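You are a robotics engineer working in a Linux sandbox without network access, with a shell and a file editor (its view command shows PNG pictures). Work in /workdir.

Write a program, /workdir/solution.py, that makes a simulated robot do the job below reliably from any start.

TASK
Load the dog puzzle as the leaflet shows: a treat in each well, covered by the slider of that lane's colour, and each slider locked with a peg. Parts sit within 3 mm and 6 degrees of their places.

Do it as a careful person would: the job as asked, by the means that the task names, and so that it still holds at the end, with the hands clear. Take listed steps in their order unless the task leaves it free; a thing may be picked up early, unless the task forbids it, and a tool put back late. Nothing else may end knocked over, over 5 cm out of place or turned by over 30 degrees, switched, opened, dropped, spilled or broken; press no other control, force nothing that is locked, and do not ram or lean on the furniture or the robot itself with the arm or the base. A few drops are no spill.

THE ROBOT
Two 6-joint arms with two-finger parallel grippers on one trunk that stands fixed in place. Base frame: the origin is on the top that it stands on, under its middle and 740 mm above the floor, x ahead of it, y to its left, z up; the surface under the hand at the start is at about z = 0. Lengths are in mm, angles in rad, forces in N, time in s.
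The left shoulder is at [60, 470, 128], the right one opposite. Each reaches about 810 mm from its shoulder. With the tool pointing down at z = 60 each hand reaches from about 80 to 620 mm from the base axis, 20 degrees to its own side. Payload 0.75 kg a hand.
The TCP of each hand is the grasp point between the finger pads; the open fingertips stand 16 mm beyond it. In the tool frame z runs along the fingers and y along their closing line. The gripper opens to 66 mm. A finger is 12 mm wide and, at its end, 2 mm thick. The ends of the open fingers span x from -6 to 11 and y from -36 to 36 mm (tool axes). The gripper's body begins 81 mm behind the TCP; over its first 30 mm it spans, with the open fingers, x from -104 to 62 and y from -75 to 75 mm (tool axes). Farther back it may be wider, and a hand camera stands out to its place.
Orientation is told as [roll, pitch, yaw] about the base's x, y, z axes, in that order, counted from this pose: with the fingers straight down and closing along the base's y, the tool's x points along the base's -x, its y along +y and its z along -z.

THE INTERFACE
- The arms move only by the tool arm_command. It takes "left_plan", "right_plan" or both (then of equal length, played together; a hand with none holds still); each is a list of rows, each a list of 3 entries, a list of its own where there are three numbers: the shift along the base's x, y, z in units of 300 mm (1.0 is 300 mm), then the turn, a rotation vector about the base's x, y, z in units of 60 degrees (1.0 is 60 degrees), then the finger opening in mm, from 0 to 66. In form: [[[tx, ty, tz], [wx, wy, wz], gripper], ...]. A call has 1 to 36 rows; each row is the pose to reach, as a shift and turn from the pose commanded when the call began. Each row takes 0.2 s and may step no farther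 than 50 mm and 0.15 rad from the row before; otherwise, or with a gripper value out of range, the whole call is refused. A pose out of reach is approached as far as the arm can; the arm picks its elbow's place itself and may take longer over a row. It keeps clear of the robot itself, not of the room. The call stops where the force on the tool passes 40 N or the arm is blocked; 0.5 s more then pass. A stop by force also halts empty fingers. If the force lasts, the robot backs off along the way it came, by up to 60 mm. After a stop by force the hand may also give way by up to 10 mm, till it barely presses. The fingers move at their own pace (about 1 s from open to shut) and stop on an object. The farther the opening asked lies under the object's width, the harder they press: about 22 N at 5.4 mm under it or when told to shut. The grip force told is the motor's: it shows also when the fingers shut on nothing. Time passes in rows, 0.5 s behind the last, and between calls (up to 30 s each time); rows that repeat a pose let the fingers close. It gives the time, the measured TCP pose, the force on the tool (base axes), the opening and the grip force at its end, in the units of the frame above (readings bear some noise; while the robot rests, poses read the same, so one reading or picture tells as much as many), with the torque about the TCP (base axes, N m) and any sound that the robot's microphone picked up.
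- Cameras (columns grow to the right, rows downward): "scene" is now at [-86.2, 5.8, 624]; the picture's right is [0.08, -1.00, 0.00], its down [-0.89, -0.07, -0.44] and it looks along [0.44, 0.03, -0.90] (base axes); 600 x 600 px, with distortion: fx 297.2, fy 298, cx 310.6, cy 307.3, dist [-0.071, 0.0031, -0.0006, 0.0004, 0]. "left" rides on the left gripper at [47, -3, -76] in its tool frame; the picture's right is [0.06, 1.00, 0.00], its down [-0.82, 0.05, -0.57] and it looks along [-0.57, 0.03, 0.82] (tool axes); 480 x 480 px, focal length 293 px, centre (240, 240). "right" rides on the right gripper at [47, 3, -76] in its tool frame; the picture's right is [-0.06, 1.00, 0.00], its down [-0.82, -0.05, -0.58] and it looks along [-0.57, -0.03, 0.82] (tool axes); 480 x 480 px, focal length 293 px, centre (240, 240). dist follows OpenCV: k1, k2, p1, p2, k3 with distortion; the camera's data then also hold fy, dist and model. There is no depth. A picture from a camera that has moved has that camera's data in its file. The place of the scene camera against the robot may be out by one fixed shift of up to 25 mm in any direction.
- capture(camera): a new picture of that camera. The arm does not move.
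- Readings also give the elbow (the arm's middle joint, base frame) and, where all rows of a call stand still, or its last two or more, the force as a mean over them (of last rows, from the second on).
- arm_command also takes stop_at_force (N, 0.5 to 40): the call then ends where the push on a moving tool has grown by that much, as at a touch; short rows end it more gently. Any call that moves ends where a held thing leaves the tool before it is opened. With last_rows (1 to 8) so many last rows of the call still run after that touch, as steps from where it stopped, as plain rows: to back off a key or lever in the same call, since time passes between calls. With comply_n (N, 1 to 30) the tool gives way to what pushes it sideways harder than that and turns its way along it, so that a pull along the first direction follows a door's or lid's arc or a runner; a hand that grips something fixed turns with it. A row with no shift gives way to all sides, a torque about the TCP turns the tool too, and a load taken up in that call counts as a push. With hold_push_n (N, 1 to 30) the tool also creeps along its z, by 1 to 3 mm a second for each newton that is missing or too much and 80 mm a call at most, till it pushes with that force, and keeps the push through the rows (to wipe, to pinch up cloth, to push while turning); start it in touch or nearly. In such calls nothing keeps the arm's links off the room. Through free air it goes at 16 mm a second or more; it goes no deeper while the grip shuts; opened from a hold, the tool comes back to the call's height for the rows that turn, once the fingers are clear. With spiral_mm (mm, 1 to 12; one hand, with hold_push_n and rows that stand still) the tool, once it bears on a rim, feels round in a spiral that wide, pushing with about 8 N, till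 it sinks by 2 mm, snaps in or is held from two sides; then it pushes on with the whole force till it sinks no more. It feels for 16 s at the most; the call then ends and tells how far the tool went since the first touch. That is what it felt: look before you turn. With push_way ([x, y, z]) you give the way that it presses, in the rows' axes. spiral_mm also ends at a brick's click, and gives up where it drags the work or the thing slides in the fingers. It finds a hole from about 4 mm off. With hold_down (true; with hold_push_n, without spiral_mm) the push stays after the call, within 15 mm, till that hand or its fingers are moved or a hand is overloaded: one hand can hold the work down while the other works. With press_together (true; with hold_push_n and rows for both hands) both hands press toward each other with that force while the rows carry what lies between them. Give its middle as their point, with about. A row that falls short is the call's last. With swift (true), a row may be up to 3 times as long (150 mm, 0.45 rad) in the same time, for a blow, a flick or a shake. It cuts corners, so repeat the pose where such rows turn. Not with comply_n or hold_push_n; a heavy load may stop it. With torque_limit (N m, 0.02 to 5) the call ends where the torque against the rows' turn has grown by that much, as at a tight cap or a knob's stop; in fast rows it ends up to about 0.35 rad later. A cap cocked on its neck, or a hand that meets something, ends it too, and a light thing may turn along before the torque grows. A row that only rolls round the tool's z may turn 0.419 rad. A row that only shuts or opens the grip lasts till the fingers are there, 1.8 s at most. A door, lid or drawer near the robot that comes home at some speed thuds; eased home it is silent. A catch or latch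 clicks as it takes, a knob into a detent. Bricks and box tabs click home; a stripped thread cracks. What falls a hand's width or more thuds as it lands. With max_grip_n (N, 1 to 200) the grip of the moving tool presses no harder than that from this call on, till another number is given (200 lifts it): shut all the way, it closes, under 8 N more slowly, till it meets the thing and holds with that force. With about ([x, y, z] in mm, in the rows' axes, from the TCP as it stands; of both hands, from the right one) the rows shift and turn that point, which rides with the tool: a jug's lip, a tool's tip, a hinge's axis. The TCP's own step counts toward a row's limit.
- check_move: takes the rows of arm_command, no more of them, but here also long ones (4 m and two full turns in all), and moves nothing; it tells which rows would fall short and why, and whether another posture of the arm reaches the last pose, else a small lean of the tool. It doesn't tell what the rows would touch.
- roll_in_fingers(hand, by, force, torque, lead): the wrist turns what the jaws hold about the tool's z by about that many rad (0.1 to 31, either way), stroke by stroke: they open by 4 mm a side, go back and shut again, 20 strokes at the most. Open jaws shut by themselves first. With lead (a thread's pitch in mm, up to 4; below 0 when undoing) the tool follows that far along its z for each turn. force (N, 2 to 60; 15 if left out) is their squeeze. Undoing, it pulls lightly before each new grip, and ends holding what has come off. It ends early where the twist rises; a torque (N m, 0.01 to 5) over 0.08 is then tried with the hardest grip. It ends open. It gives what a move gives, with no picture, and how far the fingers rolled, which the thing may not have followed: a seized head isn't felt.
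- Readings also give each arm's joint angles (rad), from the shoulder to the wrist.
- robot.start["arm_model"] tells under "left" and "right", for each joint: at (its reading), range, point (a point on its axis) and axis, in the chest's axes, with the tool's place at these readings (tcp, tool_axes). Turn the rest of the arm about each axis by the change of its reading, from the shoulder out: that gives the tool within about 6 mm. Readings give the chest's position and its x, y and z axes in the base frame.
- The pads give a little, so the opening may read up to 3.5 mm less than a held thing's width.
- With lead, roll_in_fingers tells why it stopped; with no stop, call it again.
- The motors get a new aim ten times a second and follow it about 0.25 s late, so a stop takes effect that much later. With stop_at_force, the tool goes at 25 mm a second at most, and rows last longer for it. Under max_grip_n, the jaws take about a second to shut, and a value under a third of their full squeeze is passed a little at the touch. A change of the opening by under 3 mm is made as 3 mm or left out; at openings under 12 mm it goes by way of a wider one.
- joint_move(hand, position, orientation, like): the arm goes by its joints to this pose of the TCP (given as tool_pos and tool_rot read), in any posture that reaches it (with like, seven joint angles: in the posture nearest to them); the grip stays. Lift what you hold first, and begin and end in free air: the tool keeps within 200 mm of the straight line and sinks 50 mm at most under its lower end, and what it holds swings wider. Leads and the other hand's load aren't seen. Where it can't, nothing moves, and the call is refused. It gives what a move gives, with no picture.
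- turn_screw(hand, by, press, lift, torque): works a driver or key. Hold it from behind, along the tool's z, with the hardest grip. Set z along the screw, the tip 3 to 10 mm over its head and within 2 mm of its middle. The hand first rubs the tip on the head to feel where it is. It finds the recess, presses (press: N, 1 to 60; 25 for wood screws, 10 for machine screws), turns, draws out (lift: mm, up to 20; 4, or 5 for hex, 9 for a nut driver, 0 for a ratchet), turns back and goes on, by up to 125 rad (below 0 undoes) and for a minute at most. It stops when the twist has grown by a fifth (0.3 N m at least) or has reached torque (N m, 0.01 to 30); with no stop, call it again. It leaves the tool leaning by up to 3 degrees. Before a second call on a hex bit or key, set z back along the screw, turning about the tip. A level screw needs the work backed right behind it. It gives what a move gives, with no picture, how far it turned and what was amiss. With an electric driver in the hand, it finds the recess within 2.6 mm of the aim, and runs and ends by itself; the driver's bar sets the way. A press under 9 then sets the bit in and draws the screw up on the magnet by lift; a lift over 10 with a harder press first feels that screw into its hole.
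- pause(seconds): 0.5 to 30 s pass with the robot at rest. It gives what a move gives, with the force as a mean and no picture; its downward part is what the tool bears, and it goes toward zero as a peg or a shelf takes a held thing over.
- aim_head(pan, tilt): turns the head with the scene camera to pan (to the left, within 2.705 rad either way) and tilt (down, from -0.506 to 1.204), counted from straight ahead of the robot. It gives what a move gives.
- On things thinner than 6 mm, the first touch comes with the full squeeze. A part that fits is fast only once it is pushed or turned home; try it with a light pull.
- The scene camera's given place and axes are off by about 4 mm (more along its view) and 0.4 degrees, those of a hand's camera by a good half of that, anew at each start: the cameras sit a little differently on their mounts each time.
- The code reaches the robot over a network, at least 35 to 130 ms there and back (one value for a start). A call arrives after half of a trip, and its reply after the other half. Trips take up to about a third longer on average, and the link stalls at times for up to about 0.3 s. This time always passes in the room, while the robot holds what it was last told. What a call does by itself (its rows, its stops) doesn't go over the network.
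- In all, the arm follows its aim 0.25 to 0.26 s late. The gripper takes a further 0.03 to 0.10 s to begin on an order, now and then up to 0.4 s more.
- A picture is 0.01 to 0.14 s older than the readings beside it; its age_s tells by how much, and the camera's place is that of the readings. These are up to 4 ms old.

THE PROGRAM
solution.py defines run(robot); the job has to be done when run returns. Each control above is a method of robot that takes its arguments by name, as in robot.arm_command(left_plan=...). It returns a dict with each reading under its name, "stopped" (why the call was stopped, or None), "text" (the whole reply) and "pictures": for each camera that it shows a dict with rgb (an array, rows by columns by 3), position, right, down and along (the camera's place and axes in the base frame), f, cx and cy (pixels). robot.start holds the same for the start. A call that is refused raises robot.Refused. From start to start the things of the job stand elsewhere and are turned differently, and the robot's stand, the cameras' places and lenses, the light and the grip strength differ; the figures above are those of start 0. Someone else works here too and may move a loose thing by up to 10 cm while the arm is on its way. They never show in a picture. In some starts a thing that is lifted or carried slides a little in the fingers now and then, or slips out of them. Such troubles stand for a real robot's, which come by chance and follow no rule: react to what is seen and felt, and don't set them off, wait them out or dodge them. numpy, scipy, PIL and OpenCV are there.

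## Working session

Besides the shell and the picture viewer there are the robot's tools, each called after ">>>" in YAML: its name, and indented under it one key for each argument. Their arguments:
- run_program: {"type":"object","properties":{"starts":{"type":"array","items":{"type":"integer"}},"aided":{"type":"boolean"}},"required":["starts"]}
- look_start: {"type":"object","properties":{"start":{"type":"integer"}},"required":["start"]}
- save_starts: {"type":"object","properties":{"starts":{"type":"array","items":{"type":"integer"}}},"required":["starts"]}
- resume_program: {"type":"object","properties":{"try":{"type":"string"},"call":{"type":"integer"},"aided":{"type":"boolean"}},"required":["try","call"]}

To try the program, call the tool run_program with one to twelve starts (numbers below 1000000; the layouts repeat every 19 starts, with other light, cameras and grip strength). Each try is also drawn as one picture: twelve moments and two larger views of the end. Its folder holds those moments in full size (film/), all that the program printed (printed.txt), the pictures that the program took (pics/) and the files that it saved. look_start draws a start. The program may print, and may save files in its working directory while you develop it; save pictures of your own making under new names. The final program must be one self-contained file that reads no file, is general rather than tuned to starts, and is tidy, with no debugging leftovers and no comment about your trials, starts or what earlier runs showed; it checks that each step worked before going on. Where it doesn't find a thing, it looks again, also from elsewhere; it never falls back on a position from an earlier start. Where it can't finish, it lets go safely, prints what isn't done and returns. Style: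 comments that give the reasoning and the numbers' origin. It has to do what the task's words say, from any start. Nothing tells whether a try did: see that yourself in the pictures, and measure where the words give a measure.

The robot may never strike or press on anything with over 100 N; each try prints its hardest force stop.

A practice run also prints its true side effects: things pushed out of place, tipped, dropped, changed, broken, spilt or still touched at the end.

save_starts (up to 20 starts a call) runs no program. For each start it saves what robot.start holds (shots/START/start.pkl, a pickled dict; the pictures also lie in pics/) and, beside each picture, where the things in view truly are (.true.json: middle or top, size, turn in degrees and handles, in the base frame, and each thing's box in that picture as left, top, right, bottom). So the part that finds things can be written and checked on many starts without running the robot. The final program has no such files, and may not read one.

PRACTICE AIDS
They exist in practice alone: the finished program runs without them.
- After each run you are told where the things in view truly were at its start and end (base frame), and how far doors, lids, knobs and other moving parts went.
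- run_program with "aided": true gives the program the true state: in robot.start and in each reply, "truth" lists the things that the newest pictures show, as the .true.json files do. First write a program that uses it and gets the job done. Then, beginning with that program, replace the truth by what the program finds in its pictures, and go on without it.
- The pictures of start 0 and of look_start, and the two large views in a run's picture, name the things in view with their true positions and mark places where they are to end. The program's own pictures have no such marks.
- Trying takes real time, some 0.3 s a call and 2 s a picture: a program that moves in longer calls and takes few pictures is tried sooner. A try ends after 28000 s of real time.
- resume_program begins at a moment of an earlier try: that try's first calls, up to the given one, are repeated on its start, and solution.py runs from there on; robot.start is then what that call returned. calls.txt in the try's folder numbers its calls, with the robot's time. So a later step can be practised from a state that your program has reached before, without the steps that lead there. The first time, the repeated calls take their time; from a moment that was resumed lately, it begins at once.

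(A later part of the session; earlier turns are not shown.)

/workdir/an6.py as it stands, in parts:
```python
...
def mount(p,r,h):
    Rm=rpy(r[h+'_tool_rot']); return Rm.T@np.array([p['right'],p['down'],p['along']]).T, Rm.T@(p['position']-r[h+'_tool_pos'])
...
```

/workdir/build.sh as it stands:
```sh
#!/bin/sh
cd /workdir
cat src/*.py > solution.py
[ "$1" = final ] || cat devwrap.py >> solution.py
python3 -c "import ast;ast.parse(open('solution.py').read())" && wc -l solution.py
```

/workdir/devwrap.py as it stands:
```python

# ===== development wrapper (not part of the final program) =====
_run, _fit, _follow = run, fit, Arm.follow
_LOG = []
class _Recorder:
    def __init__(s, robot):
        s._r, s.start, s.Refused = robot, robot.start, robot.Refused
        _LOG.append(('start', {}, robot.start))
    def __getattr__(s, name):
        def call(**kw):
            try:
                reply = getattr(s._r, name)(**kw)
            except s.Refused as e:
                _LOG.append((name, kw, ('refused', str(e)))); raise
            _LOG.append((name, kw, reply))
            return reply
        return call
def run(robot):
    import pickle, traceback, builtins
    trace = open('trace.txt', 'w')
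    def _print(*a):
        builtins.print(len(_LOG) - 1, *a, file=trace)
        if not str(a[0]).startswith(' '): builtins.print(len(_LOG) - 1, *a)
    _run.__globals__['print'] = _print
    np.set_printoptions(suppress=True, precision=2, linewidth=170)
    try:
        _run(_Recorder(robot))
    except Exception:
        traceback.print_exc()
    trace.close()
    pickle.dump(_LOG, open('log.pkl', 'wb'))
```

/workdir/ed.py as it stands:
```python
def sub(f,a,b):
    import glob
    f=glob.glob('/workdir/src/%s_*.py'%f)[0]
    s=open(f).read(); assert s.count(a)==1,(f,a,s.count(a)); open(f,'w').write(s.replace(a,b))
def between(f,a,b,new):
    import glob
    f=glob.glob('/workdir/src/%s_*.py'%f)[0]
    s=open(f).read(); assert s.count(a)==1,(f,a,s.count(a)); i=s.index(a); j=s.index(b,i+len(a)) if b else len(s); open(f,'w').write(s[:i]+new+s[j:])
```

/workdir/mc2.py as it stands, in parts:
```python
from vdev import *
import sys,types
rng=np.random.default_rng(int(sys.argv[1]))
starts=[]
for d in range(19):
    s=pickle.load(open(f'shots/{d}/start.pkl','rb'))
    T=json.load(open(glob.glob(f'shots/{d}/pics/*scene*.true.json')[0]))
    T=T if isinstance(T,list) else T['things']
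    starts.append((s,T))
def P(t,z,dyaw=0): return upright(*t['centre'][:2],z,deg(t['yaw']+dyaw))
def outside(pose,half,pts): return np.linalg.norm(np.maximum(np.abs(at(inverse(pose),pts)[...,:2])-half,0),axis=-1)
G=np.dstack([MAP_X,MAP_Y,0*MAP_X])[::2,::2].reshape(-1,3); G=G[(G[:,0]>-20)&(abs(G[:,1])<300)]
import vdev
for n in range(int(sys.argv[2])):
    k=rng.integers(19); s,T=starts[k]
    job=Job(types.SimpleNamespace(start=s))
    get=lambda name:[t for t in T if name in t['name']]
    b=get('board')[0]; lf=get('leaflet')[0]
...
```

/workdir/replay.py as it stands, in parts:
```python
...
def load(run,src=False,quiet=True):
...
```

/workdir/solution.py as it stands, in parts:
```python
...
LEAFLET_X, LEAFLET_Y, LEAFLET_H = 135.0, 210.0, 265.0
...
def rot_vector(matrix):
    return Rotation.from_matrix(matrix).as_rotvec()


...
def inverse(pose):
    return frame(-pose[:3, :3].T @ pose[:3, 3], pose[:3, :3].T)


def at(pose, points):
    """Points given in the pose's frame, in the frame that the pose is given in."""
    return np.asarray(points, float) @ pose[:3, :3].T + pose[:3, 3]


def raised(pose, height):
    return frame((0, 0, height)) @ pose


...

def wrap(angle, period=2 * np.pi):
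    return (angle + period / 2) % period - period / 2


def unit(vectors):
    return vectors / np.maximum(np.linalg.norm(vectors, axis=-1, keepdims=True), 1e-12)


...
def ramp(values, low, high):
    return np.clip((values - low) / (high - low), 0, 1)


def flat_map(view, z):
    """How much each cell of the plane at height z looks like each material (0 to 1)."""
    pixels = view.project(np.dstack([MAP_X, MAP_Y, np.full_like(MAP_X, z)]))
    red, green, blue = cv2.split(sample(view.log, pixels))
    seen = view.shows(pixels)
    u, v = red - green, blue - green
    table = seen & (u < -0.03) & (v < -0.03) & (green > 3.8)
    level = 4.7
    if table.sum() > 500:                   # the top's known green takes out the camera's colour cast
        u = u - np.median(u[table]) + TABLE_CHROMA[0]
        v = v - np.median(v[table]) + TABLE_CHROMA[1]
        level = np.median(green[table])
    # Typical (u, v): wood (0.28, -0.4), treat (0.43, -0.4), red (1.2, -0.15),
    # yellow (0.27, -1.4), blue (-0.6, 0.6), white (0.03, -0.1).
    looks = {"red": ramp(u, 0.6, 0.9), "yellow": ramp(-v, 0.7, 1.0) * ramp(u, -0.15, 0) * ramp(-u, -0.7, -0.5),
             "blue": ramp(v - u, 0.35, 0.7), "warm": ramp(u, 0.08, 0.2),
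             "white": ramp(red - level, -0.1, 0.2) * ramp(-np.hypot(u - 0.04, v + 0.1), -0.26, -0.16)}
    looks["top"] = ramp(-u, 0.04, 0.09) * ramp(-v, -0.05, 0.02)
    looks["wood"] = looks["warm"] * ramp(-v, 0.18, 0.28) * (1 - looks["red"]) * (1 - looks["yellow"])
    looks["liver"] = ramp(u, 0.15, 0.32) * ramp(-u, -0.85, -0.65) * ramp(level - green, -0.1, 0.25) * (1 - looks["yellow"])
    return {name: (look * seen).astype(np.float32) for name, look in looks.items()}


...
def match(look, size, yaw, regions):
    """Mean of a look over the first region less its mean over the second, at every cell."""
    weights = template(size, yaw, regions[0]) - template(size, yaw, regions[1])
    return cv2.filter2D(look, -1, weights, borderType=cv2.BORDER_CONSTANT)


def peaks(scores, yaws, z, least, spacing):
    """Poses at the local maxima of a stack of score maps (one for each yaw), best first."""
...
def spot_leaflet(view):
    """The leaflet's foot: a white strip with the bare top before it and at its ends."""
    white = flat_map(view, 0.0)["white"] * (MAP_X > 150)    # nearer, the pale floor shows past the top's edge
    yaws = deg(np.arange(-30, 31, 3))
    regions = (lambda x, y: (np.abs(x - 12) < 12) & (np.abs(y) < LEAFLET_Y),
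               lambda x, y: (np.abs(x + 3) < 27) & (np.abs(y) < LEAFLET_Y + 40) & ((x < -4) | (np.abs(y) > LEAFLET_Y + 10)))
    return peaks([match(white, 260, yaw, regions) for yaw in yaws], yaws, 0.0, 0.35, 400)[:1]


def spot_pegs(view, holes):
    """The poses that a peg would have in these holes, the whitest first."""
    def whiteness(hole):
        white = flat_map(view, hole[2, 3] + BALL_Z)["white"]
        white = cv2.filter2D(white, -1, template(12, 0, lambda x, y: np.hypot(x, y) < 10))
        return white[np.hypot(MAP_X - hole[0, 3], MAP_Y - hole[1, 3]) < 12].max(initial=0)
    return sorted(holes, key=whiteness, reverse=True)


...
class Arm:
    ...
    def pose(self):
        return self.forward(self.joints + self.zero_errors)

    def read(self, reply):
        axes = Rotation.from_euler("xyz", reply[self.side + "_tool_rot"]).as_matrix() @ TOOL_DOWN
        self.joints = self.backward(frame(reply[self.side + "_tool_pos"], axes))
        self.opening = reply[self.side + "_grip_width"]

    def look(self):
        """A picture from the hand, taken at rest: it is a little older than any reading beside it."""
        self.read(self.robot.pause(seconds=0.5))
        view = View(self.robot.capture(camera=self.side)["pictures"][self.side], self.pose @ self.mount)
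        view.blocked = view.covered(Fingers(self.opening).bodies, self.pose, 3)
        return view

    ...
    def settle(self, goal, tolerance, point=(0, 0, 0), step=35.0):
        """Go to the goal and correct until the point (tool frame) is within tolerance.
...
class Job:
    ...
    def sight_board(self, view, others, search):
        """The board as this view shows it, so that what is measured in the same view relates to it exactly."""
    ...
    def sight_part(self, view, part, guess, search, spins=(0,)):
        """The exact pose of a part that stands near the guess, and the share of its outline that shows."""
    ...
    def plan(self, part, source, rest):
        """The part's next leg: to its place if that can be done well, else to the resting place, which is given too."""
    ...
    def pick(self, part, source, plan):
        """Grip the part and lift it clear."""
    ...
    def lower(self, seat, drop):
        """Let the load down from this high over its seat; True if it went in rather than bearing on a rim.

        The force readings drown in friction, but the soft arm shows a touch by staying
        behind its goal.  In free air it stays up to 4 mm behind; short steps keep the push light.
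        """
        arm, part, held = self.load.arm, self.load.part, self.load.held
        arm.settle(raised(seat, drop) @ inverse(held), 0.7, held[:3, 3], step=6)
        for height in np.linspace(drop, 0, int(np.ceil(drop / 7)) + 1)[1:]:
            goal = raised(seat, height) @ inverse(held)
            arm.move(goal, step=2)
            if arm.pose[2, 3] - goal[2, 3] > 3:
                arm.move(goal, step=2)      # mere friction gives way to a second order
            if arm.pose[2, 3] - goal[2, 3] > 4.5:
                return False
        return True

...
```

```bash
cd /workdir && python - <<'E'
from ed import *
sub('c',"""    looks["liver"] = ramp(u, 0.15, 0.32) * ramp(-u, -0.85, -0.65) * ramp(level - green, -0.1, 0.25) * (1 - looks["yellow"])
""","""    darker = ramp(level - green, -0.1, 0.25)
    looks["liver"] = ramp(u, 0.15, 0.32) * ramp(-u, -0.85, -0.65) * darker * (1 - looks["yellow"])
""")
between('c',"    regions = (lambda x, y: (np.abs(x - 12) < 12)","def spot_pegs",'''
    def strip(x, y):
        return (np.abs(x - 12) < 12) & (np.abs(y) < LEAFLET_Y)

    def around(x, y):
        return (np.abs(x + 3) < 27) & (np.abs(y) < LEAFLET_Y + 40) & ((x < -4) | (np.abs(y) > LEAFLET_Y + 10))

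    return peaks([match(white, 260, yaw, (strip, around)) for yaw in yaws], yaws, 0.0, 0.35, 400)[:1]


''')
E
./build.sh final; awk 'length>120{print FNR}' solution.py
python - <<'E'
import ast,re,collections
s=open('/workdir/solution.py').read(); t=ast.parse(s)
words=collections.Counter(re.findall(r'[A-Za-z_]\w*',s))
names=set()
for n in ast.walk(t):
    if isinstance(n,(ast.FunctionDef,ast.ClassDef)): names.add(n.name)
    if isinstance(n,ast.Name) and isinstance(n.ctx,ast.Store): names.add(n.id)
    if isinstance(n,ast.Attribute) and isinstance(n.ctx,ast.Store): names.add(n.attr)
    if isinstance(n,ast.alias): names.add(n.asname or n.name)
print('used once:',[n for n in names if words[n]==1])
for f in ast.walk(t):
    if isinstance(f,ast.FunctionDef):
        st={n.id for n in ast.walk(f) if isinstance(n,ast.Name) and isinstance(n.ctx,ast.Store)}|{a.arg for a in f.args.args}
        ld={n.id for n in ast.walk(f) if isinstance(n,ast.Name) and isinstance(n.ctx,ast.Load)}
        if st-ld-{'_','self'}: print(f.name,st-ld-{'_','self'})
E
grep -n -i -E "trial|\brun[s]?\b|start [0-9]|earlier|open\(|pickle|truth|debug|TODO" solution.py; sed -n '/^def spot_leaflet/,/^def spot_pegs/p' solution.py
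```

```text
1501 solution.py
used once: ['wrap']
in_sight {'eye'}
lower {'part'}
1480:    def run(self):
1500:def run(robot):
1501:    Job(robot).run()
def spot_leaflet(view):
    """The leaflet's foot: a white strip with the bare top before it and at its ends."""
    white = flat_map(view, 0.0)["white"] * (MAP_X > 150)    # nearer, the pale floor shows past the top's edge
    yaws = deg(np.arange(-30, 31, 3))

    def strip(x, y):
        return (np.abs(x - 12) < 12) & (np.abs(y) < LEAFLET_Y)

    def around(x, y):
        return (np.abs(x + 3) < 27) & (np.abs(y) < LEAFLET_Y + 40) & ((x < -4) | (np.abs(y) > LEAFLET_Y + 10))

    return peaks([match(white, 260, yaw, (strip, around)) for yaw in yaws], yaws, 0.0, 0.35, 400)[:1]


def spot_pegs(view, holes):
```

```bash
cd /workdir && python - <<'E'
from ed import *
between('a',"def wrap(angle","def unit(vectors)","")
sub('g',"        arm, part, held = self.load.arm, self.load.part, self.load.held\n        arm.settle(raised(seat, drop)","        arm, held = self.load.arm, self.load.held\n        arm.settle(raised(seat, drop)")
E
./build.sh final; md5sum solution.py; python -c "print([s%19 for s in range(412001,412013)])"
```

```text
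1497 solution.py
8e8de8aa5b5f0ffae134491f418ac49f  solution.py
[5, 6, 7, 8, 9, 10, 11, 12, 13, 14, 15, 16]
```

>>> run_program:
  starts: [412001,412002,412003,412004,412005,412006,412007,412008,412009,412010,412011,412012]

```text
start 412001: the program ran to its end; ended at 512 s after 436 calls; force stops 0; side effects: none; picture: runs/026_start412001/film.png
truly, at the start (base frame, mm): dog puzzle board middle [235.0, 27.0, 24.0], turned -38.0 degrees; liver treat middle [245.0, 363.0, 13.0], turned -135.0 degrees; red slider middle [379.0, -360.0, 17.0], turned -166.0 degrees; bone peg middle [352.0, 345.0, 41.0], turned 9.0 degrees; liver treat middle [216.0, 310.0, 13.0], turned -115.0 degrees; yellow slider middle [325.0, -214.0, 17.0], turned -116.0 degrees; bone peg middle [362.0, 281.0, 41.0], turned 9.0 degrees; liver treat middle [186.0, 258.0, 13.0], turned -95.0 degrees; blue slider middle [210.0, -211.0, 17.0], turned 159.0 degrees; bone peg middle [372.0, 217.0, 41.0], turned 9.0 degrees; leaflet middle [561.0, 73.0, 133.0], turned -99.0 degrees; peg block middle [362.0, 281.0, 11.0], turned -81.0 degrees; treat dish middle [216.0, 310.0, 5.0], turned -120.0 degrees
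truly, at the end (base frame, mm): dog puzzle board middle [235.0, 27.0, 24.0], turned -38.0 degrees; red slider middle [197.0, 106.0, 51.0], turned -152.0 degrees; bone peg middle [296.0, -22.0, 48.0], turned -38.0 degrees; yellow slider middle [259.0, 56.0, 51.0], turned -90.0 degrees; bone peg middle [235.0, 27.0, 48.0], turned -39.0 degrees; blue slider middle [319.0, 8.0, 51.0], turned 172.0 degrees; bone peg middle [174.0, 75.0, 48.0], turned -39.0 degrees; treat dish middle [216.0, 310.0, 5.0], turned -120.0 degrees; peg block middle [362.0, 281.0, 11.0], turned -81.0 degrees; potted coleus middle [600.0, -469.0, 136.0], turned -90.0 degrees
The puzzle is loaded.

start 412002: the program ran to its end; ended at 606 s after 511 calls; force stops 0; side effects: none; picture: runs/026_start412002/film.png
truly, at the start (base frame, mm): dog puzzle board middle [146.0, -27.0, 24.0], turned -88.0 degrees; liver treat middle [245.0, 382.0, 13.0], turned -94.0 degrees; red slider middle [197.0, -416.0, 17.0], turned 104.0 degrees; bone peg middle [395.0, 377.0, 41.0], turned -14.0 degrees; liver treat middle [257.0, 323.0, 13.0], turned -74.0 degrees; yellow slider middle [370.0, -80.0, 17.0], turned 4.0 degrees; bone peg middle [379.0, 314.0, 41.0], turned -14.0 degrees; liver treat middle [269.0, 264.0, 13.0], turned -54.0 degrees; blue slider middle [194.0, -231.0, 17.0], turned -171.0 degrees; bone peg middle [362.0, 251.0, 41.0], turned -14.0 degrees; peg block middle [379.0, 314.0, 11.0], turned -104.0 degrees; treat dish middle [257.0, 323.0, 5.0], turned -79.0 degrees; leaflet middle [554.0, -26.0, 133.0], turned -92.0 degrees
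truly, at the end (base frame, mm): dog puzzle board middle [146.0, -27.0, 24.0], turned -88.0 degrees; red slider middle [181.0, 53.0, 51.0], turned -144.0 degrees; bone peg middle [143.0, 50.0, 48.0], turned -87.0 degrees; yellow slider middle [184.0, -27.0, 51.0], turned -28.0 degrees; bone peg middle [146.0, -27.0, 48.0], turned -88.0 degrees; blue slider middle [188.0, -105.0, 51.0], turned 152.0 degrees; bone peg middle [149.0, -106.0, 48.0], turned -88.0 degrees; treat dish middle [257.0, 323.0, 5.0], turned -79.0 degrees; peg block middle [379.0, 314.0, 11.0], turned -104.0 degrees; potted coleus middle [600.0, -519.0, 136.0], turned -90.0 degrees
peg for the blue lane: something is in the left hand's way
The puzzle is loaded.

start 412003: the program ran to its end; ended at 660 s after 583 calls; force stops 0; side effects: none; picture: runs/026_start412003/film.png
truly, at the start (base frame, mm): dog puzzle board middle [300.0, 55.0, 24.0], turned -173.0 degrees; liver treat middle [195.0, 367.0, 13.0], turned -77.0 degrees; red slider middle [416.0, -255.0, 17.0], turned 31.0 degrees; bone peg middle [397.0, 361.0, 41.0], turned -14.0 degrees; liver treat middle [223.0, 314.0, 13.0], turned -57.0 degrees; yellow slider middle [391.0, -111.0, 17.0], turned -116.0 degrees; bone peg middle [381.0, 298.0, 41.0], turned -14.0 degrees; liver treat middle [251.0, 261.0, 13.0], turned -37.0 degrees; blue slider middle [123.0, -107.0, 17.0], turned 45.0 degrees; bone peg middle [366.0, 235.0, 41.0], turned -14.0 degrees; peg block middle [381.0, 298.0, 11.0], turned -104.0 degrees; treat dish middle [223.0, 314.0, 5.0], turned -62.0 degrees; leaflet middle [583.0, 94.0, 133.0], turned -85.0 degrees
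truly, at the end (base frame, mm): dog puzzle board middle [300.0, 55.0, 24.0], turned -172.0 degrees; red slider middle [382.0, 28.0, 51.0], turned 118.0 degrees; bone peg middle [300.0, 56.0, 48.0], turned 8.0 degrees; yellow slider middle [306.0, 18.0, 51.0], turned -87.0 degrees; bone peg middle [223.0, 45.0, 48.0], turned 8.0 degrees; blue slider middle [229.0, 7.0, 51.0], turned 57.0 degrees; bone peg middle [378.0, 65.0, 48.0], turned 8.0 degrees; treat dish middle [223.0, 314.0, 5.0], turned -62.0 degrees; peg block middle [382.0, 297.0, 11.0], turned -104.0 degrees; potted coleus middle [650.0, -469.0, 136.0], turned -90.0 degrees
slider for the yellow lane: something is in the right hand's way
The puzzle is loaded.

start 412004: the program ran to its end; ended at 581 s after 511 calls; force stops 0; side effects: none; picture: runs/026_start412004/film.png
truly, at the start (base frame, mm): dog puzzle board middle [245.0, 58.0, 24.0], turned -100.0 degrees; liver treat middle [296.0, 382.0, 13.0], turned -139.0 degrees; red slider middle [214.0, -304.0, 17.0], turned 85.0 degrees; bone peg middle [457.0, 355.0, 41.0], turned -1.0 degrees; liver treat middle [262.0, 332.0, 13.0], turned -119.0 degrees; yellow slider middle [378.0, -128.0, 17.0], turned 12.0 degrees; bone peg middle [456.0, 290.0, 41.0], turned -1.0 degrees; liver treat middle [228.0, 282.0, 13.0], turned -99.0 degrees; blue slider middle [164.0, -164.0, 17.0], turned -139.0 degrees; bone peg middle [455.0, 225.0, 41.0], turned -1.0 degrees; leaflet middle [632.0, -23.0, 133.0], turned -92.0 degrees; treat dish middle [262.0, 332.0, 5.0], turned -124.0 degrees; peg block middle [456.0, 290.0, 11.0], turned -91.0 degrees
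truly, at the end (base frame, mm): dog puzzle board middle [245.0, 58.0, 24.0], turned -100.0 degrees; red slider middle [296.0, 127.0, 51.0], turned -155.0 degrees; bone peg middle [231.0, -18.0, 48.0], turned -100.0 degrees; yellow slider middle [282.0, 51.0, 51.0], turned -1.0 degrees; bone peg middle [245.0, 58.0, 48.0], turned -100.0 degrees; blue slider middle [268.0, -27.0, 51.0], turned 178.0 degrees; bone peg middle [259.0, 135.0, 48.0], turned -100.0 degrees; treat dish middle [262.0, 332.0, 5.0], turned -124.0 degrees; peg block middle [455.0, 291.0, 11.0], turned -91.0 degrees; potted coleus middle [650.0, -469.0, 136.0], turned -90.0 degrees
calibration: the board is not where it was
calibration: the board is not where it was
calibration: the board is not where it was
The puzzle is loaded.

start 412005: the program ran to its end; ended at 509 s after 447 calls; force stops 0; side effects: none; picture: runs/026_start412005/film.png
truly, at the start (base frame, mm): dog puzzle board middle [218.0, 27.0, 24.0], turned -29.0 degrees; liver treat middle [276.0, 428.0, 13.0], turned -102.0 degrees; red slider middle [408.0, -326.0, 17.0], turned -149.0 degrees; bone peg middle [420.0, 406.0, 41.0], turned -20.0 degrees; liver treat middle [278.0, 368.0, 13.0], turned -82.0 degrees; yellow slider middle [417.0, -228.0, 17.0], turned 131.0 degrees; bone peg middle [397.0, 345.0, 41.0], turned -20.0 degrees; liver treat middle [281.0, 308.0, 13.0], turned -62.0 degrees; blue slider middle [183.0, -210.0, 17.0], turned -66.0 degrees; bone peg middle [374.0, 284.0, 41.0], turned -20.0 degrees; peg block middle [397.0, 345.0, 11.0], turned -110.0 degrees; treat dish middle [278.0, 368.0, 5.0], turned -87.0 degrees; leaflet middle [596.0, 92.0, 133.0], turned -91.0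 degrees
truly, at the end (base frame, mm): dog puzzle board middle [218.0, 27.0, 24.0], turned -29.0 degrees; red slider middle [168.0, 98.0, 51.0], turned -89.0 degrees; bone peg middle [150.0, 65.0, 48.0], turned -29.0 degrees; yellow slider middle [237.0, 61.0, 51.0], turned 178.0 degrees; bone peg middle [218.0, 27.0, 48.0], turned -29.0 degrees; blue slider middle [306.0, 23.0, 51.0], turned -45.0 degrees; bone peg middle [286.0, -10.0, 48.0], turned -29.0 degrees; treat dish middle [278.0, 368.0, 5.0], turned -87.0 degrees; peg block middle [396.0, 346.0, 11.0], turned -111.0 degrees; potted coleus middle [650.0, -469.0, 136.0], turned -90.0 degrees
The puzzle is loaded.

start 412006: the program ran to its end; ended at 533 s after 478 calls; force stops 0; side effects: none; picture: runs/026_start412006/film.png
truly, at the start (base frame, mm): dog puzzle board middle [273.0, -3.0, 24.0], turned -164.0 degrees; liver treat middle [196.0, 348.0, 13.0], turned -114.0 degrees; red slider middle [465.0, -384.0, 17.0], turned 84.0 degrees; bone peg middle [403.0, 346.0, 41.0], turned 0.0 degrees; liver treat middle [186.0, 289.0, 13.0], turned -94.0 degrees; yellow slider middle [332.0, -166.0, 17.0], turned 168.0 degrees; bone peg middle [403.0, 281.0, 41.0], turned 0.0 degrees; liver treat middle [177.0, 230.0, 13.0], turned -74.0 degrees; blue slider middle [157.0, -308.0, 17.0], turned -28.0 degrees; bone peg middle [402.0, 216.0, 41.0], turned 0.0 degrees; leaflet middle [547.0, 7.0, 133.0], turned -92.0 degrees; peg block middle [403.0, 281.0, 11.0], turned -90.0 degrees; treat dish middle [186.0, 289.0, 5.0], turned -99.0 degrees; potted coleus middle [650.0, -519.0, 136.0], turned -90.0 degrees
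truly, at the end (base frame, mm): dog puzzle board middle [273.0, -3.0, 24.0], turned -164.0 degrees; red slider middle [359.0, -18.0, 51.0], turned 151.0 degrees; bone peg middle [273.0, -2.0, 48.0], turned 16.0 degrees; yellow slider middle [284.0, -39.0, 51.0], turned -141.0 degrees; bone peg middle [198.0, -24.0, 48.0], turned -164.0 degrees; blue slider middle [209.0, -60.0, 51.0], turned 4.0 degrees; bone peg middle [348.0, 18.0, 48.0], turned 16.0 degrees; treat dish middle [186.0, 289.0, 5.0], turned -99.0 degrees; peg block middle [402.0, 282.0, 11.0], turned -90.0 degrees; potted coleus middle [650.0, -519.0, 136.0], turned -90.0 degrees
The puzzle is loaded.

start 412007: the program ran to its end; ended at 631 s after 547 calls; force stops 0; side effects: none; picture: runs/026_start412007/film.png
truly, at the start (base frame, mm): dog puzzle board middle [316.0, 86.0, 24.0], turned 175.0 degrees; liver treat middle [267.0, 406.0, 13.0], turned -107.0 degrees; red slider middle [284.0, -396.0, 17.0], turned -54.0 degrees; bone peg middle [394.0, 440.0, 41.0], turned 16.0 degrees; liver treat middle [265.0, 346.0, 13.0], turned -87.0 degrees; yellow slider middle [372.0, -159.0, 17.0], turned 148.0 degrees; bone peg middle [413.0, 377.0, 41.0], turned 16.0 degrees; liver treat middle [264.0, 286.0, 13.0], turned -67.0 degrees; blue slider middle [182.0, -251.0, 17.0], turned 121.0 degrees; bone peg middle [431.0, 315.0, 41.0], turned 16.0 degrees; treat dish middle [265.0, 346.0, 5.0], turned -92.0 degrees; leaflet middle [600.0, 91.0, 133.0], turned -93.0 degrees; peg block middle [413.0, 377.0, 11.0], turned -74.0 degrees
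truly, at the end (base frame, mm): dog puzzle board middle [316.0, 87.0, 24.0], turned 174.0 degrees; red slider middle [389.0, 42.0, 51.0], turned 33.0 degrees; bone peg middle [394.0, 79.0, 48.0], turned -6.0 degrees; yellow slider middle [311.0, 49.0, 51.0], turned -142.0 degrees; bone peg middle [317.0, 87.0, 48.0], turned -6.0 degrees; blue slider middle [234.0, 57.0, 51.0], turned 166.0 degrees; bone peg middle [238.0, 94.0, 48.0], turned -6.0 degrees; treat dish middle [265.0, 346.0, 5.0], turned -92.0 degrees; peg block middle [412.0, 377.0, 11.0], turned -74.0 degrees; potted coleus middle [650.0, -469.0, 136.0], turned -90.0 degrees
The puzzle is loaded.

start 412008: the program ran to its end; ended at 644 s after 556 calls; force stops 0; side effects: none; picture: runs/026_start412008/film.png
truly, at the start (base frame, mm): dog puzzle board middle [289.0, -59.0, 24.0], turned -13.0 degrees; liver treat middle [179.0, 241.0, 13.0], turned -89.0 degrees; red slider middle [419.0, -442.0, 17.0], turned 153.0 degrees; bone peg middle [361.0, 296.0, 41.0], turned -23.0 degrees; liver treat middle [196.0, 183.0, 13.0], turned -69.0 degrees; yellow slider middle [466.0, -276.0, 17.0], turned -133.0 degrees; bone peg middle [336.0, 236.0, 41.0], turned -23.0 degrees; liver treat middle [213.0, 126.0, 13.0], turned -49.0 degrees; blue slider middle [281.0, -239.0, 17.0], turned -39.0 degrees; bone peg middle [311.0, 176.0, 41.0], turned -23.0 degrees; peg block middle [336.0, 236.0, 11.0], turned -113.0 degrees; treat dish middle [196.0, 183.0, 5.0], turned -74.0 degrees; leaflet middle [625.0, 23.0, 133.0], turned -92.0 degrees
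truly, at the end (base frame, mm): dog puzzle board middle [289.0, -59.0, 24.0], turned -13.0 degrees; red slider middle [220.0, -5.0, 51.0], turned -154.0 degrees; bone peg middle [289.0, -59.0, 48.0], turned -13.0 degrees; yellow slider middle [296.0, -21.0, 51.0], turned -112.0 degrees; bone peg middle [213.0, -42.0, 48.0], turned -13.0 degrees; blue slider middle [374.0, -38.0, 51.0], turned -22.0 degrees; bone peg middle [365.0, -76.0, 48.0], turned -13.0 degrees; peg block middle [336.0, 235.0, 11.0], turned -113.0 degrees; treat dish middle [196.0, 183.0, 5.0], turned -74.0 degrees; potted coleus middle [651.0, -569.0, 136.0], turned -90.0 degrees
The puzzle is loaded.

start 412009: the program ran to its end; ended at 565 s after 505 calls; force stops 0; side effects: none; picture: runs/026_start412009/film.png
truly, at the start (base frame, mm): dog puzzle board middle [235.0, 94.0, 24.0], turned -4.0 degrees; liver treat middle [259.0, 412.0, 13.0], turned -90.0 degrees; red slider middle [517.0, -272.0, 17.0], turned 73.0 degrees; bone peg middle [400.0, 392.0, 41.0], turned -4.0 degrees; liver treat middle [274.0, 354.0, 13.0], turned -70.0 degrees; yellow slider middle [348.0, -53.0, 17.0], turned -100.0 degrees; bone peg middle [396.0, 327.0, 41.0], turned -4.0 degrees; liver treat middle [289.0, 296.0, 13.0], turned -50.0 degrees; blue slider middle [226.0, -102.0, 17.0], turned 142.0 degrees; bone peg middle [392.0, 263.0, 41.0], turned -4.0 degrees; leaflet middle [564.0, 102.0, 133.0], turned -84.0 degrees; peg block middle [396.0, 327.0, 11.0], turned -94.0 degrees; treat dish middle [274.0, 354.0, 5.0], turned -75.0 degrees
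truly, at the end (base frame, mm): dog puzzle board middle [235.0, 94.0, 24.0], turned -4.0 degrees; red slider middle [161.0, 138.0, 51.0], turned 124.0 degrees; bone peg middle [234.0, 94.0, 48.0], turned -4.0 degrees; yellow slider middle [239.0, 132.0, 51.0], turned -85.0 degrees; bone peg middle [157.0, 100.0, 48.0], turned -4.0 degrees; blue slider middle [316.0, 126.0, 51.0], turned 140.0 degrees; bone peg middle [312.0, 88.0, 48.0], turned -4.0 degrees; treat dish middle [274.0, 354.0, 5.0], turned -75.0 degrees; peg block middle [396.0, 328.0, 11.0], turned -94.0 degrees; potted coleus middle [650.0, -469.0, 136.0], turned -90.0 degrees
The puzzle is loaded.

start 412010: the program ran to its end; ended at 721 s after 594 calls; force stops 1, the hardest at 45 N; side effects: none; picture: runs/026_start412010/film.png
truly, at the start (base frame, mm): dog puzzle board middle [273.0, 52.0, 24.0], turned -12.0 degrees; liver treat middle [217.0, 407.0, 13.0], turned -83.0 degrees; red slider middle [269.0, -330.0, 17.0], turned -124.0 degrees; bone peg middle [445.0, 421.0, 41.0], turned -25.0 degrees; liver treat middle [239.0, 351.0, 13.0], turned -63.0 degrees; yellow slider middle [408.0, -197.0, 17.0], turned -129.0 degrees; bone peg middle [417.0, 362.0, 41.0], turned -25.0 degrees; liver treat middle [261.0, 295.0, 13.0], turned -43.0 degrees; blue slider middle [190.0, -157.0, 17.0], turned -59.0 degrees; bone peg middle [390.0, 303.0, 41.0], turned -25.0 degrees; peg block middle [417.0, 362.0, 11.0], turned -115.0 degrees; treat dish middle [239.0, 351.0, 5.0], turned -68.0 degrees; leaflet middle [600.0, 118.0, 133.0], turned -92.0 degrees
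truly, at the end (base frame, mm): dog puzzle board middle [273.0, 52.0, 24.0], turned -12.0 degrees; liver treat middle [234.0, 376.0, 13.0], turned -84.0 degrees; red slider middle [269.0, -330.0, 17.0], turned -124.0 degrees; bone peg middle [443.0, 417.0, 41.0], turned -25.0 degrees; yellow slider middle [408.0, -197.0, 17.0], turned -129.0 degrees; bone peg middle [350.0, 36.0, 48.0], turned -12.0 degrees; liver treat middle [277.0, 264.0, 13.0], turned -42.0 degrees; blue slider middle [356.0, 73.0, 51.0], turned 29.0 degrees; bone peg middle [388.0, 299.0, 41.0], turned -25.0 degrees; treat dish middle [256.0, 320.0, 5.0], turned -69.0 degrees; peg block middle [415.0, 358.0, 11.0], turned -115.0 degrees; potted coleus middle [650.0, -469.0, 136.0], turned -90.0 degrees
calibration: the views of the board disagree
calibration: the views of the board disagree
calibration: the views of the board disagree
treat for the yellow lane: the fingers closed to 31.1 mm on the treat
treat for the yellow lane: the fingers closed to 25.4 mm on the treat
treat for the yellow lane: the fingers closed to 34.8 mm on the treat
treat for the yellow lane: the fingers closed to 21.8 mm on the treat
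treat for the yellow lane: the left arm was stopped: stopped in row 1 (left hand): the force on the tool passed its limit at 45 N (the readings are from after the stop); the commanded pose is now the measured one
treat for the yellow lane: the fingers closed to 28.7 mm on the treat
treat for the red lane: the fingers closed to 27.6 mm on the treat
treat for the red lane: the fingers closed to 24.7 mm on the treat
treat for the red lane: the fingers closed to 27.6 mm on the treat
treat for the red lane: the fingers closed to 25.5 mm on the treat
treat for the red lane: the fingers closed to 34.8 mm on the treat
treat for the red lane: the fingers closed to 33.4 mm on the treat
Not in place: treat for the red lane, slider for the red lane, peg for the red lane, treat for the yellow lane, slider for the yellow lane, peg for the yellow lane

start 412011: the program ran to its end; ended at 620 s after 528 calls; force stops 0; side effects: none; picture: runs/026_start412011/film.png
truly, at the start (base frame, mm): dog puzzle board middle [235.0, -17.0, 24.0], turned -134.0 degrees; liver treat middle [81.0, 313.0, 13.0], turned -76.0 degrees; red slider middle [370.0, -440.0, 17.0], turned 139.0 degrees; bone peg middle [375.0, 366.0, 41.0], turned -20.0 degrees; liver treat middle [110.0, 260.0, 13.0], turned -56.0 degrees; yellow slider middle [457.0, -194.0, 17.0], turned -175.0 degrees; bone peg middle [353.0, 305.0, 41.0], turned -20.0 degrees; liver treat middle [139.0, 208.0, 13.0], turned -36.0 degrees; blue slider middle [263.0, -253.0, 17.0], turned -20.0 degrees; bone peg middle [330.0, 244.0, 41.0], turned -20.0 degrees; leaflet middle [562.0, 81.0, 133.0], turned -84.0 degrees; peg block middle [353.0, 305.0, 11.0], turned -110.0 degrees; treat dish middle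 [110.0, 260.0, 5.0], turned -61.0 degrees
truly, at the end (base frame, mm): dog puzzle board middle [235.0, -17.0, 24.0], turned -134.0 degrees; red slider middle [316.0, 12.0, 51.0], turned -119.0 degrees; bone peg middle [180.0, -73.0, 48.0], turned -135.0 degrees; yellow slider middle [262.0, -43.0, 51.0], turned -97.0 degrees; bone peg middle [235.0, -17.0, 48.0], turned -134.0 degrees; blue slider middle [208.0, -98.0, 51.0], turned 54.0 degrees; bone peg middle [289.0, 40.0, 48.0], turned -134.0 degrees; peg block middle [353.0, 305.0, 11.0], turned -110.0 degrees; potted coleus middle [600.0, -519.0, 136.0], turned -90.0 degrees; treat dish middle [110.0, 260.0, 5.0], turned -61.0 degrees
The puzzle is loaded.

start 412012: the program ran to its end; ended at 546 s after 459 calls; force stops 0; side effects: none; picture: runs/026_start412012/film.png
truly, at the start (base frame, mm): dog puzzle board middle [264.0, -1.0, 24.0], turned 149.0 degrees; liver treat middle [179.0, 338.0, 13.0], turned -88.0 degrees; red slider middle [405.0, -342.0, 17.0], turned -145.0 degrees; bone peg middle [394.0, 416.0, 41.0], turned -35.0 degrees; liver treat middle [196.0, 280.0, 13.0], turned -68.0 degrees; yellow slider middle [468.0, -153.0, 17.0], turned 170.0 degrees; bone peg middle [356.0, 362.0, 41.0], turned -35.0 degrees; liver treat middle [214.0, 223.0, 13.0], turned -48.0 degrees; blue slider middle [315.0, -237.0, 17.0], turned -113.0 degrees; bone peg middle [319.0, 309.0, 41.0], turned -35.0 degrees; treat dish middle [196.0, 280.0, 5.0], turned -73.0 degrees; leaflet middle [594.0, 125.0, 133.0], turned -98.0 degrees; peg block middle [356.0, 362.0, 11.0], turned -125.0 degrees
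truly, at the end (base frame, mm): dog puzzle board middle [264.0, -1.0, 24.0], turned 149.0 degrees; red slider middle [311.0, -75.0, 51.0], turned -130.0 degrees; bone peg middle [197.0, 40.0, 48.0], turned -31.0 degrees; yellow slider middle [243.0, -33.0, 51.0], turned -152.0 degrees; bone peg middle [263.0, -1.0, 48.0], turned -31.0 degrees; blue slider middle [176.0, 8.0, 51.0], turned -83.0 degrees; bone peg middle [330.0, -42.0, 48.0], turned -31.0 degrees; peg block middle [356.0, 363.0, 11.0], turned -125.0 degrees; treat dish middle [196.0, 280.0, 5.0], turned -73.0 degrees; potted coleus middle [650.0, -469.0, 136.0], turned -90.0 degrees
slider for the red lane: the slider is no longer there
The puzzle is loaded.
```

View /workdir/runs/026_start412010/film.png

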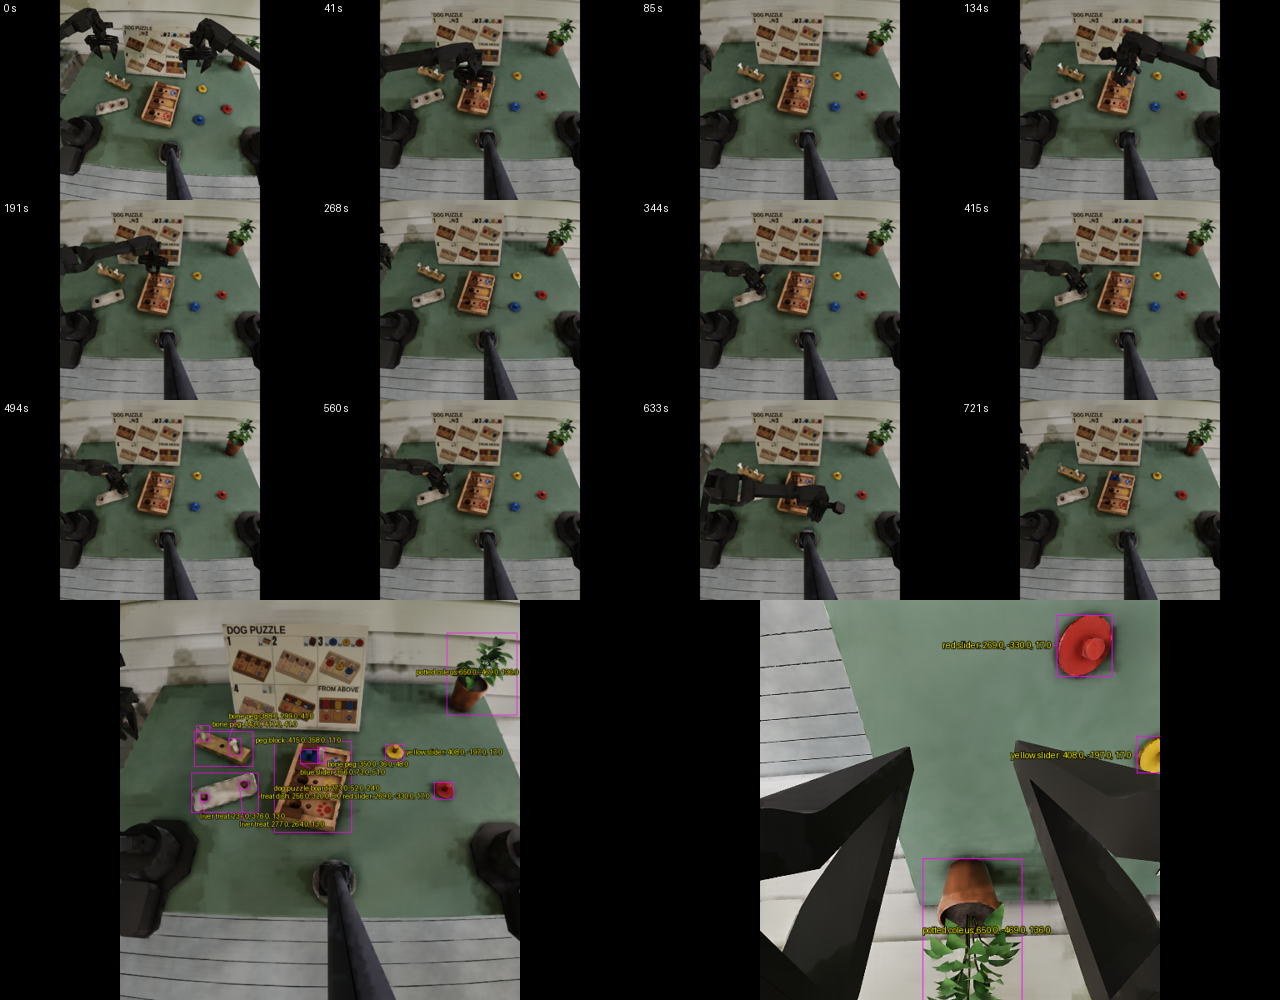

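```bash
cd /workdir && ls runs/026_start412010 runs/026_start412010/pics | head -70 | tr '\n' ' '; cp solution.py final_026.py; rm -rf src_026; cp -r src src_026
# dev build: same code, with trace prints put back
python - <<'E'
import re
s=open('/workdir/devwrap.py').read()
open('/workdir/addprints.py','w').write('''import sys
s=open('/workdir/solution.py').read()
def after(a,line):
    global s
    if s.count(a)!=1: print('no anchor',s.count(a),a); return
    i=s.index(a); j=s.index('\\\\n'.replace('\\\\\\\\','\\\\'),i) if False else s.index(chr(10),i)+1
    s=s[:j]+line+chr(10)+s[j:]
def before(a,line):
    global s
    if s.count(a)!=1: print('no anchor',s.count(a),a); return
    i=s.rindex(chr(10),0,s.index(a))+1
    s=s[:i]+line+chr(10)+s[i:]
exec(open('/workdir/prints.py').read())
open('/workdir/solution.py','w').write(s)
''')
open('/workdir/prints.py','w').write('''
before("            if misfit > 1.2:","            print(' calibration', arm.side, 'misfit %.2f' % misfit, np.degrees(arm.zero_errors), arm.mount[:3, 3], [(m[:3, 3], round(float(sh), 2)) for m, sh in mounts])")
before("            if share > least:","            seen = inverse(arm.pose) @ pose; print('   held', part.kind, '%.2f %.2f' % (share, freedom), at(seen, part.grip_point) - at(load.held, part.grip_point), np.degrees(rot_vector(seen[:3, :3] @ load.held[:3, :3].T)))")
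after("        if best is None:","            print('   check', part.kind, 'in the', part.lane, 'lane: none')")
before("        return inverse(self.sight_board(view, [(part, best)], 0)) @ best","        print('   check', part.kind, 'in the', part.lane, 'lane share %.2f' % margin, (inverse(board) @ best - part.stations[-1])[:3, 3], np.degrees(rot_vector((inverse(board) @ best)[:3, :3])))")
after("                    pose, share = self.sight_part(arm.look(), part, guess, 26, spins)","                    print('   close', part.kind, 'share %.2f' % share, guess[:3, 3], pose[:3, 3])")
before("            if arm.pose[2, 3] - goal[2, 3] > 4.5:","            print('   lower', self.load.part.kind, 'short %.1f' % (arm.pose[2, 3] - goal[2, 3]), 'tip', at(inverse(seat) @ arm.pose, held[:3, 3]))")
before("        self.pick(part, source, plan)","        print(' ' + part.name, plan.arm.side, 'cost %.1f' % plan.cost, source[:3, 3], 'rest', None if rest is None else rest[:3, 3])")
''')
open('/workdir/build.sh','w').write('''#!/bin/sh
cd /workdir
cat src/*.py > solution.py
[ "$1" = final ] || { python3 addprints.py; cat devwrap.py >> solution.py; }
python3 -c "import ast;ast.parse(open('solution.py').read())" && wc -l solution.py
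''')
E
./build.sh
```

```text
runs/026_start412010: calls.txt film film.png pics printed.txt solution.py  runs/026_start412010/pics: 000_left.json 000_left.png 000_right.json 000_right.png 000_scene.json 000_scene.png 007_scene.json 007_scene.png 010_left.json 010_left.png 014_left.json 014_left.png 019_left.json 019_left.png 024_left.json 024_left.png 028_scene.json 028_scene.png 031_left.json 031_left.png 036_left.json 036_left.png 041_left.json 041_left.png 046_left.json 046_left.png 050_scene.json 050_scene.png 053_left.json 053_left.png 057_left.json 057_left.png 062_left.json 062_left.png 067_left.json 067_left.png 071_scene.json 071_scene.png 074_left.json 074_left.png 078_left.json 078_left.png 083_left.json 083_left.png 088_left.json 088_left.png 095_right.json 095_right.png 100_right.json 100_right.png 106_right.json 106_right.png 109_right.json 109_right.png 113_scene.json 113_scene.png 114_scene.json 114_scene.png 117_left.json 117_left.png 122_left.json 1535 solution.py
```

>>> run_program:
  starts: [412010,412004,412002,412003]

```text
start 412010: the program ran to its end; ended at 1144 s after 991 calls; force stops 2, the hardest at 40 N; side effects: none; picture: runs/027_start412010/film.png
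truly, at the start (base frame, mm): dog puzzle board middle [273.0, 52.0, 24.0], turned -12.0 degrees; liver treat middle [217.0, 407.0, 13.0], turned -83.0 degrees; red slider middle [269.0, -330.0, 17.0], turned -124.0 degrees; bone peg middle [445.0, 421.0, 41.0], turned -25.0 degrees; liver treat middle [239.0, 351.0, 13.0], turned -63.0 degrees; yellow slider middle [408.0, -197.0, 17.0], turned -129.0 degrees; bone peg middle [417.0, 362.0, 41.0], turned -25.0 degrees; liver treat middle [261.0, 295.0, 13.0], turned -43.0 degrees; blue slider middle [190.0, -157.0, 17.0], turned -59.0 degrees; bone peg middle [390.0, 303.0, 41.0], turned -25.0 degrees; peg block middle [417.0, 362.0, 11.0], turned -115.0 degrees; treat dish middle [239.0, 351.0, 5.0], turned -68.0 degrees; leaflet middle [600.0, 118.0, 133.0], turned -92.0 degrees
truly, at the end (base frame, mm): dog puzzle board middle [273.0, 52.0, 24.0], turned -12.0 degrees; red slider middle [203.0, 106.0, 51.0], turned -77.0 degrees; bone peg middle [197.0, 68.0, 48.0], turned -17.0 degrees; yellow slider middle [280.0, 89.0, 51.0], turned -14.0 degrees; bone peg middle [349.0, 36.0, 48.0], turned -11.0 degrees; blue slider middle [357.0, 73.0, 51.0], turned 21.0 degrees; bone peg middle [273.0, 52.0, 48.0], turned -16.0 degrees; treat dish middle [255.0, 341.0, 5.0], turned -70.0 degrees; peg block middle [413.0, 350.0, 11.0], turned -115.0 degrees; potted coleus middle [650.0, -469.0, 136.0], turned -90.0 degrees
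21 calibration: the views of the board disagree
39 calibration: the views of the board disagree
56 calibration: the views of the board disagree
108 treat for the blue lane: the fingers closed to 30.2 mm on the treat
138 treat for the blue lane: the fingers closed to 26.9 mm on the treat
158 treat for the blue lane: the left arm was stopped: stopped in row 1 (left hand): the force on the tool passed its limit at 40 N (the readings are from after the stop); the commanded pose is now the measured one
187 treat for the blue lane: the fingers closed to 29.4 mm on the treat
261 treat for the yellow lane: the fingers closed to 21.8 mm on the treat
288 treat for the yellow lane: the fingers closed to 26.7 mm on the treat
352 treat for the red lane: the fingers closed to 27.9 mm on the treat
369 treat for the red lane: the left arm was stopped: stopped in row 1 (left hand): the force on the tool passed its limit at 40 N (the readings are from after the stop); the commanded pose is now the measured one
838 peg for the yellow lane: the peg is not in its place
880 peg for the yellow lane: the peg is not in its place
935 peg for the red lane: the peg is not in its place
991 The puzzle is loaded.

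start 412004: the program ran to its end; ended at 64 s after 41 calls; force stops 0; side effects: none; picture: runs/027_start412004/film.png
truly, at the start (base frame, mm): dog puzzle board middle [245.0, 58.0, 24.0], turned -100.0 degrees; liver treat middle [296.0, 382.0, 13.0], turned -139.0 degrees; red slider middle [214.0, -304.0, 17.0], turned 85.0 degrees; bone peg middle [457.0, 355.0, 41.0], turned -1.0 degrees; liver treat middle [262.0, 332.0, 13.0], turned -119.0 degrees; yellow slider middle [378.0, -128.0, 17.0], turned 12.0 degrees; bone peg middle [456.0, 290.0, 41.0], turned -1.0 degrees; liver treat middle [228.0, 282.0, 13.0], turned -99.0 degrees; blue slider middle [164.0, -164.0, 17.0], turned -139.0 degrees; bone peg middle [455.0, 225.0, 41.0], turned -1.0 degrees; leaflet middle [632.0, -23.0, 133.0], turned -92.0 degrees; treat dish middle [262.0, 332.0, 5.0], turned -124.0 degrees; peg block middle [456.0, 290.0, 11.0], turned -91.0 degrees
truly, at the end (base frame, mm): dog puzzle board middle [245.0, 58.0, 24.0], turned -100.0 degrees; liver treat middle [296.0, 382.0, 13.0], turned -139.0 degrees; red slider middle [214.0, -304.0, 17.0], turned 85.0 degrees; bone peg middle [457.0, 355.0, 41.0], turned -1.0 degrees; liver treat middle [262.0, 332.0, 13.0], turned -119.0 degrees; yellow slider middle [378.0, -128.0, 17.0], turned 12.0 degrees; bone peg middle [456.0, 290.0, 41.0], turned -1.0 degrees; liver treat middle [228.0, 282.0, 13.0], turned -99.0 degrees; blue slider middle [164.0, -164.0, 17.0], turned -139.0 degrees; bone peg middle [455.0, 225.0, 41.0], turned -1.0 degrees; treat dish middle [262.0, 332.0, 5.0], turned -124.0 degrees; peg block middle [456.0, 290.0, 11.0], turned -91.0 degrees; potted coleus middle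 [650.0, -469.0, 136.0], turned -90.0 degrees
9 calibration: the board is not where it was
15 calibration: the board is not where it was
21 calibration: the board is not where it was
27 calibration: the board is not where it was
33 calibration: the board is not where it was
39 calibration: the board is not where it was
41 Not in place: treat for the red lane, slider for the red lane, peg for the red lane, treat for the yellow lane, slider for the yellow lane, peg for the yellow lane, treat for the blue lane, slider for the blue lane, peg for the blue lane

start 412002: the program ran to its end; ended at 580 s after 480 calls; force stops 0; side effects: none; picture: runs/027_start412002/film.png
truly, at the start (base frame, mm): dog puzzle board middle [146.0, -27.0, 24.0], turned -88.0 degrees; liver treat middle [245.0, 382.0, 13.0], turned -94.0 degrees; red slider middle [197.0, -416.0, 17.0], turned 104.0 degrees; bone peg middle [395.0, 377.0, 41.0], turned -14.0 degrees; liver treat middle [257.0, 323.0, 13.0], turned -74.0 degrees; yellow slider middle [370.0, -80.0, 17.0], turned 4.0 degrees; bone peg middle [379.0, 314.0, 41.0], turned -14.0 degrees; liver treat middle [269.0, 264.0, 13.0], turned -54.0 degrees; blue slider middle [194.0, -231.0, 17.0], turned -171.0 degrees; bone peg middle [362.0, 251.0, 41.0], turned -14.0 degrees; peg block middle [379.0, 314.0, 11.0], turned -104.0 degrees; treat dish middle [257.0, 323.0, 5.0], turned -79.0 degrees; leaflet middle [554.0, -26.0, 133.0], turned -92.0 degrees
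truly, at the end (base frame, mm): dog puzzle board middle [146.0, -27.0, 24.0], turned -88.0 degrees; red slider middle [181.0, 53.0, 51.0], turned -141.0 degrees; bone peg middle [143.0, 51.0, 48.0], turned -87.0 degrees; yellow slider middle [184.0, -27.0, 51.0], turned -11.0 degrees; bone peg middle [146.0, -27.0, 48.0], turned -87.0 degrees; blue slider middle [188.0, -105.0, 51.0], turned 154.0 degrees; bone peg middle [150.0, -105.0, 48.0], turned -87.0 degrees; treat dish middle [257.0, 323.0, 5.0], turned -79.0 degrees; peg block middle [379.0, 314.0, 11.0], turned -104.0 degrees; potted coleus middle [600.0, -519.0, 136.0], turned -90.0 degrees
180 slider for the blue lane: the slider is no longer there
480 The puzzle is loaded.

start 412003: the program ran to its end; ended at 610 s after 527 calls; force stops 0; side effects: none; picture: runs/027_start412003/film.png
truly, at the start (base frame, mm): dog puzzle board middle [300.0, 55.0, 24.0], turned -173.0 degrees; liver treat middle [195.0, 367.0, 13.0], turned -77.0 degrees; red slider middle [416.0, -255.0, 17.0], turned 31.0 degrees; bone peg middle [397.0, 361.0, 41.0], turned -14.0 degrees; liver treat middle [223.0, 314.0, 13.0], turned -57.0 degrees; yellow slider middle [391.0, -111.0, 17.0], turned -116.0 degrees; bone peg middle [381.0, 298.0, 41.0], turned -14.0 degrees; liver treat middle [251.0, 261.0, 13.0], turned -37.0 degrees; blue slider middle [123.0, -107.0, 17.0], turned 45.0 degrees; bone peg middle [366.0, 235.0, 41.0], turned -14.0 degrees; peg block middle [381.0, 298.0, 11.0], turned -104.0 degrees; treat dish middle [223.0, 314.0, 5.0], turned -62.0 degrees; leaflet middle [583.0, 94.0, 133.0], turned -85.0 degrees
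truly, at the end (base frame, mm): dog puzzle board middle [300.0, 55.0, 24.0], turned -172.0 degrees; red slider middle [382.0, 27.0, 51.0], turned 109.0 degrees; bone peg middle [378.0, 65.0, 48.0], turned 8.0 degrees; yellow slider middle [307.0, 17.0, 51.0], turned -91.0 degrees; bone peg middle [223.0, 45.0, 48.0], turned 7.0 degrees; blue slider middle [228.0, 7.0, 51.0], turned 63.0 degrees; bone peg middle [301.0, 55.0, 48.0], turned 8.0 degrees; treat dish middle [223.0, 314.0, 5.0], turned -62.0 degrees; peg block middle [381.0, 298.0, 11.0], turned -104.0 degrees; potted coleus middle [650.0, -469.0, 136.0], turned -90.0 degrees
527 The puzzle is loaded.
```

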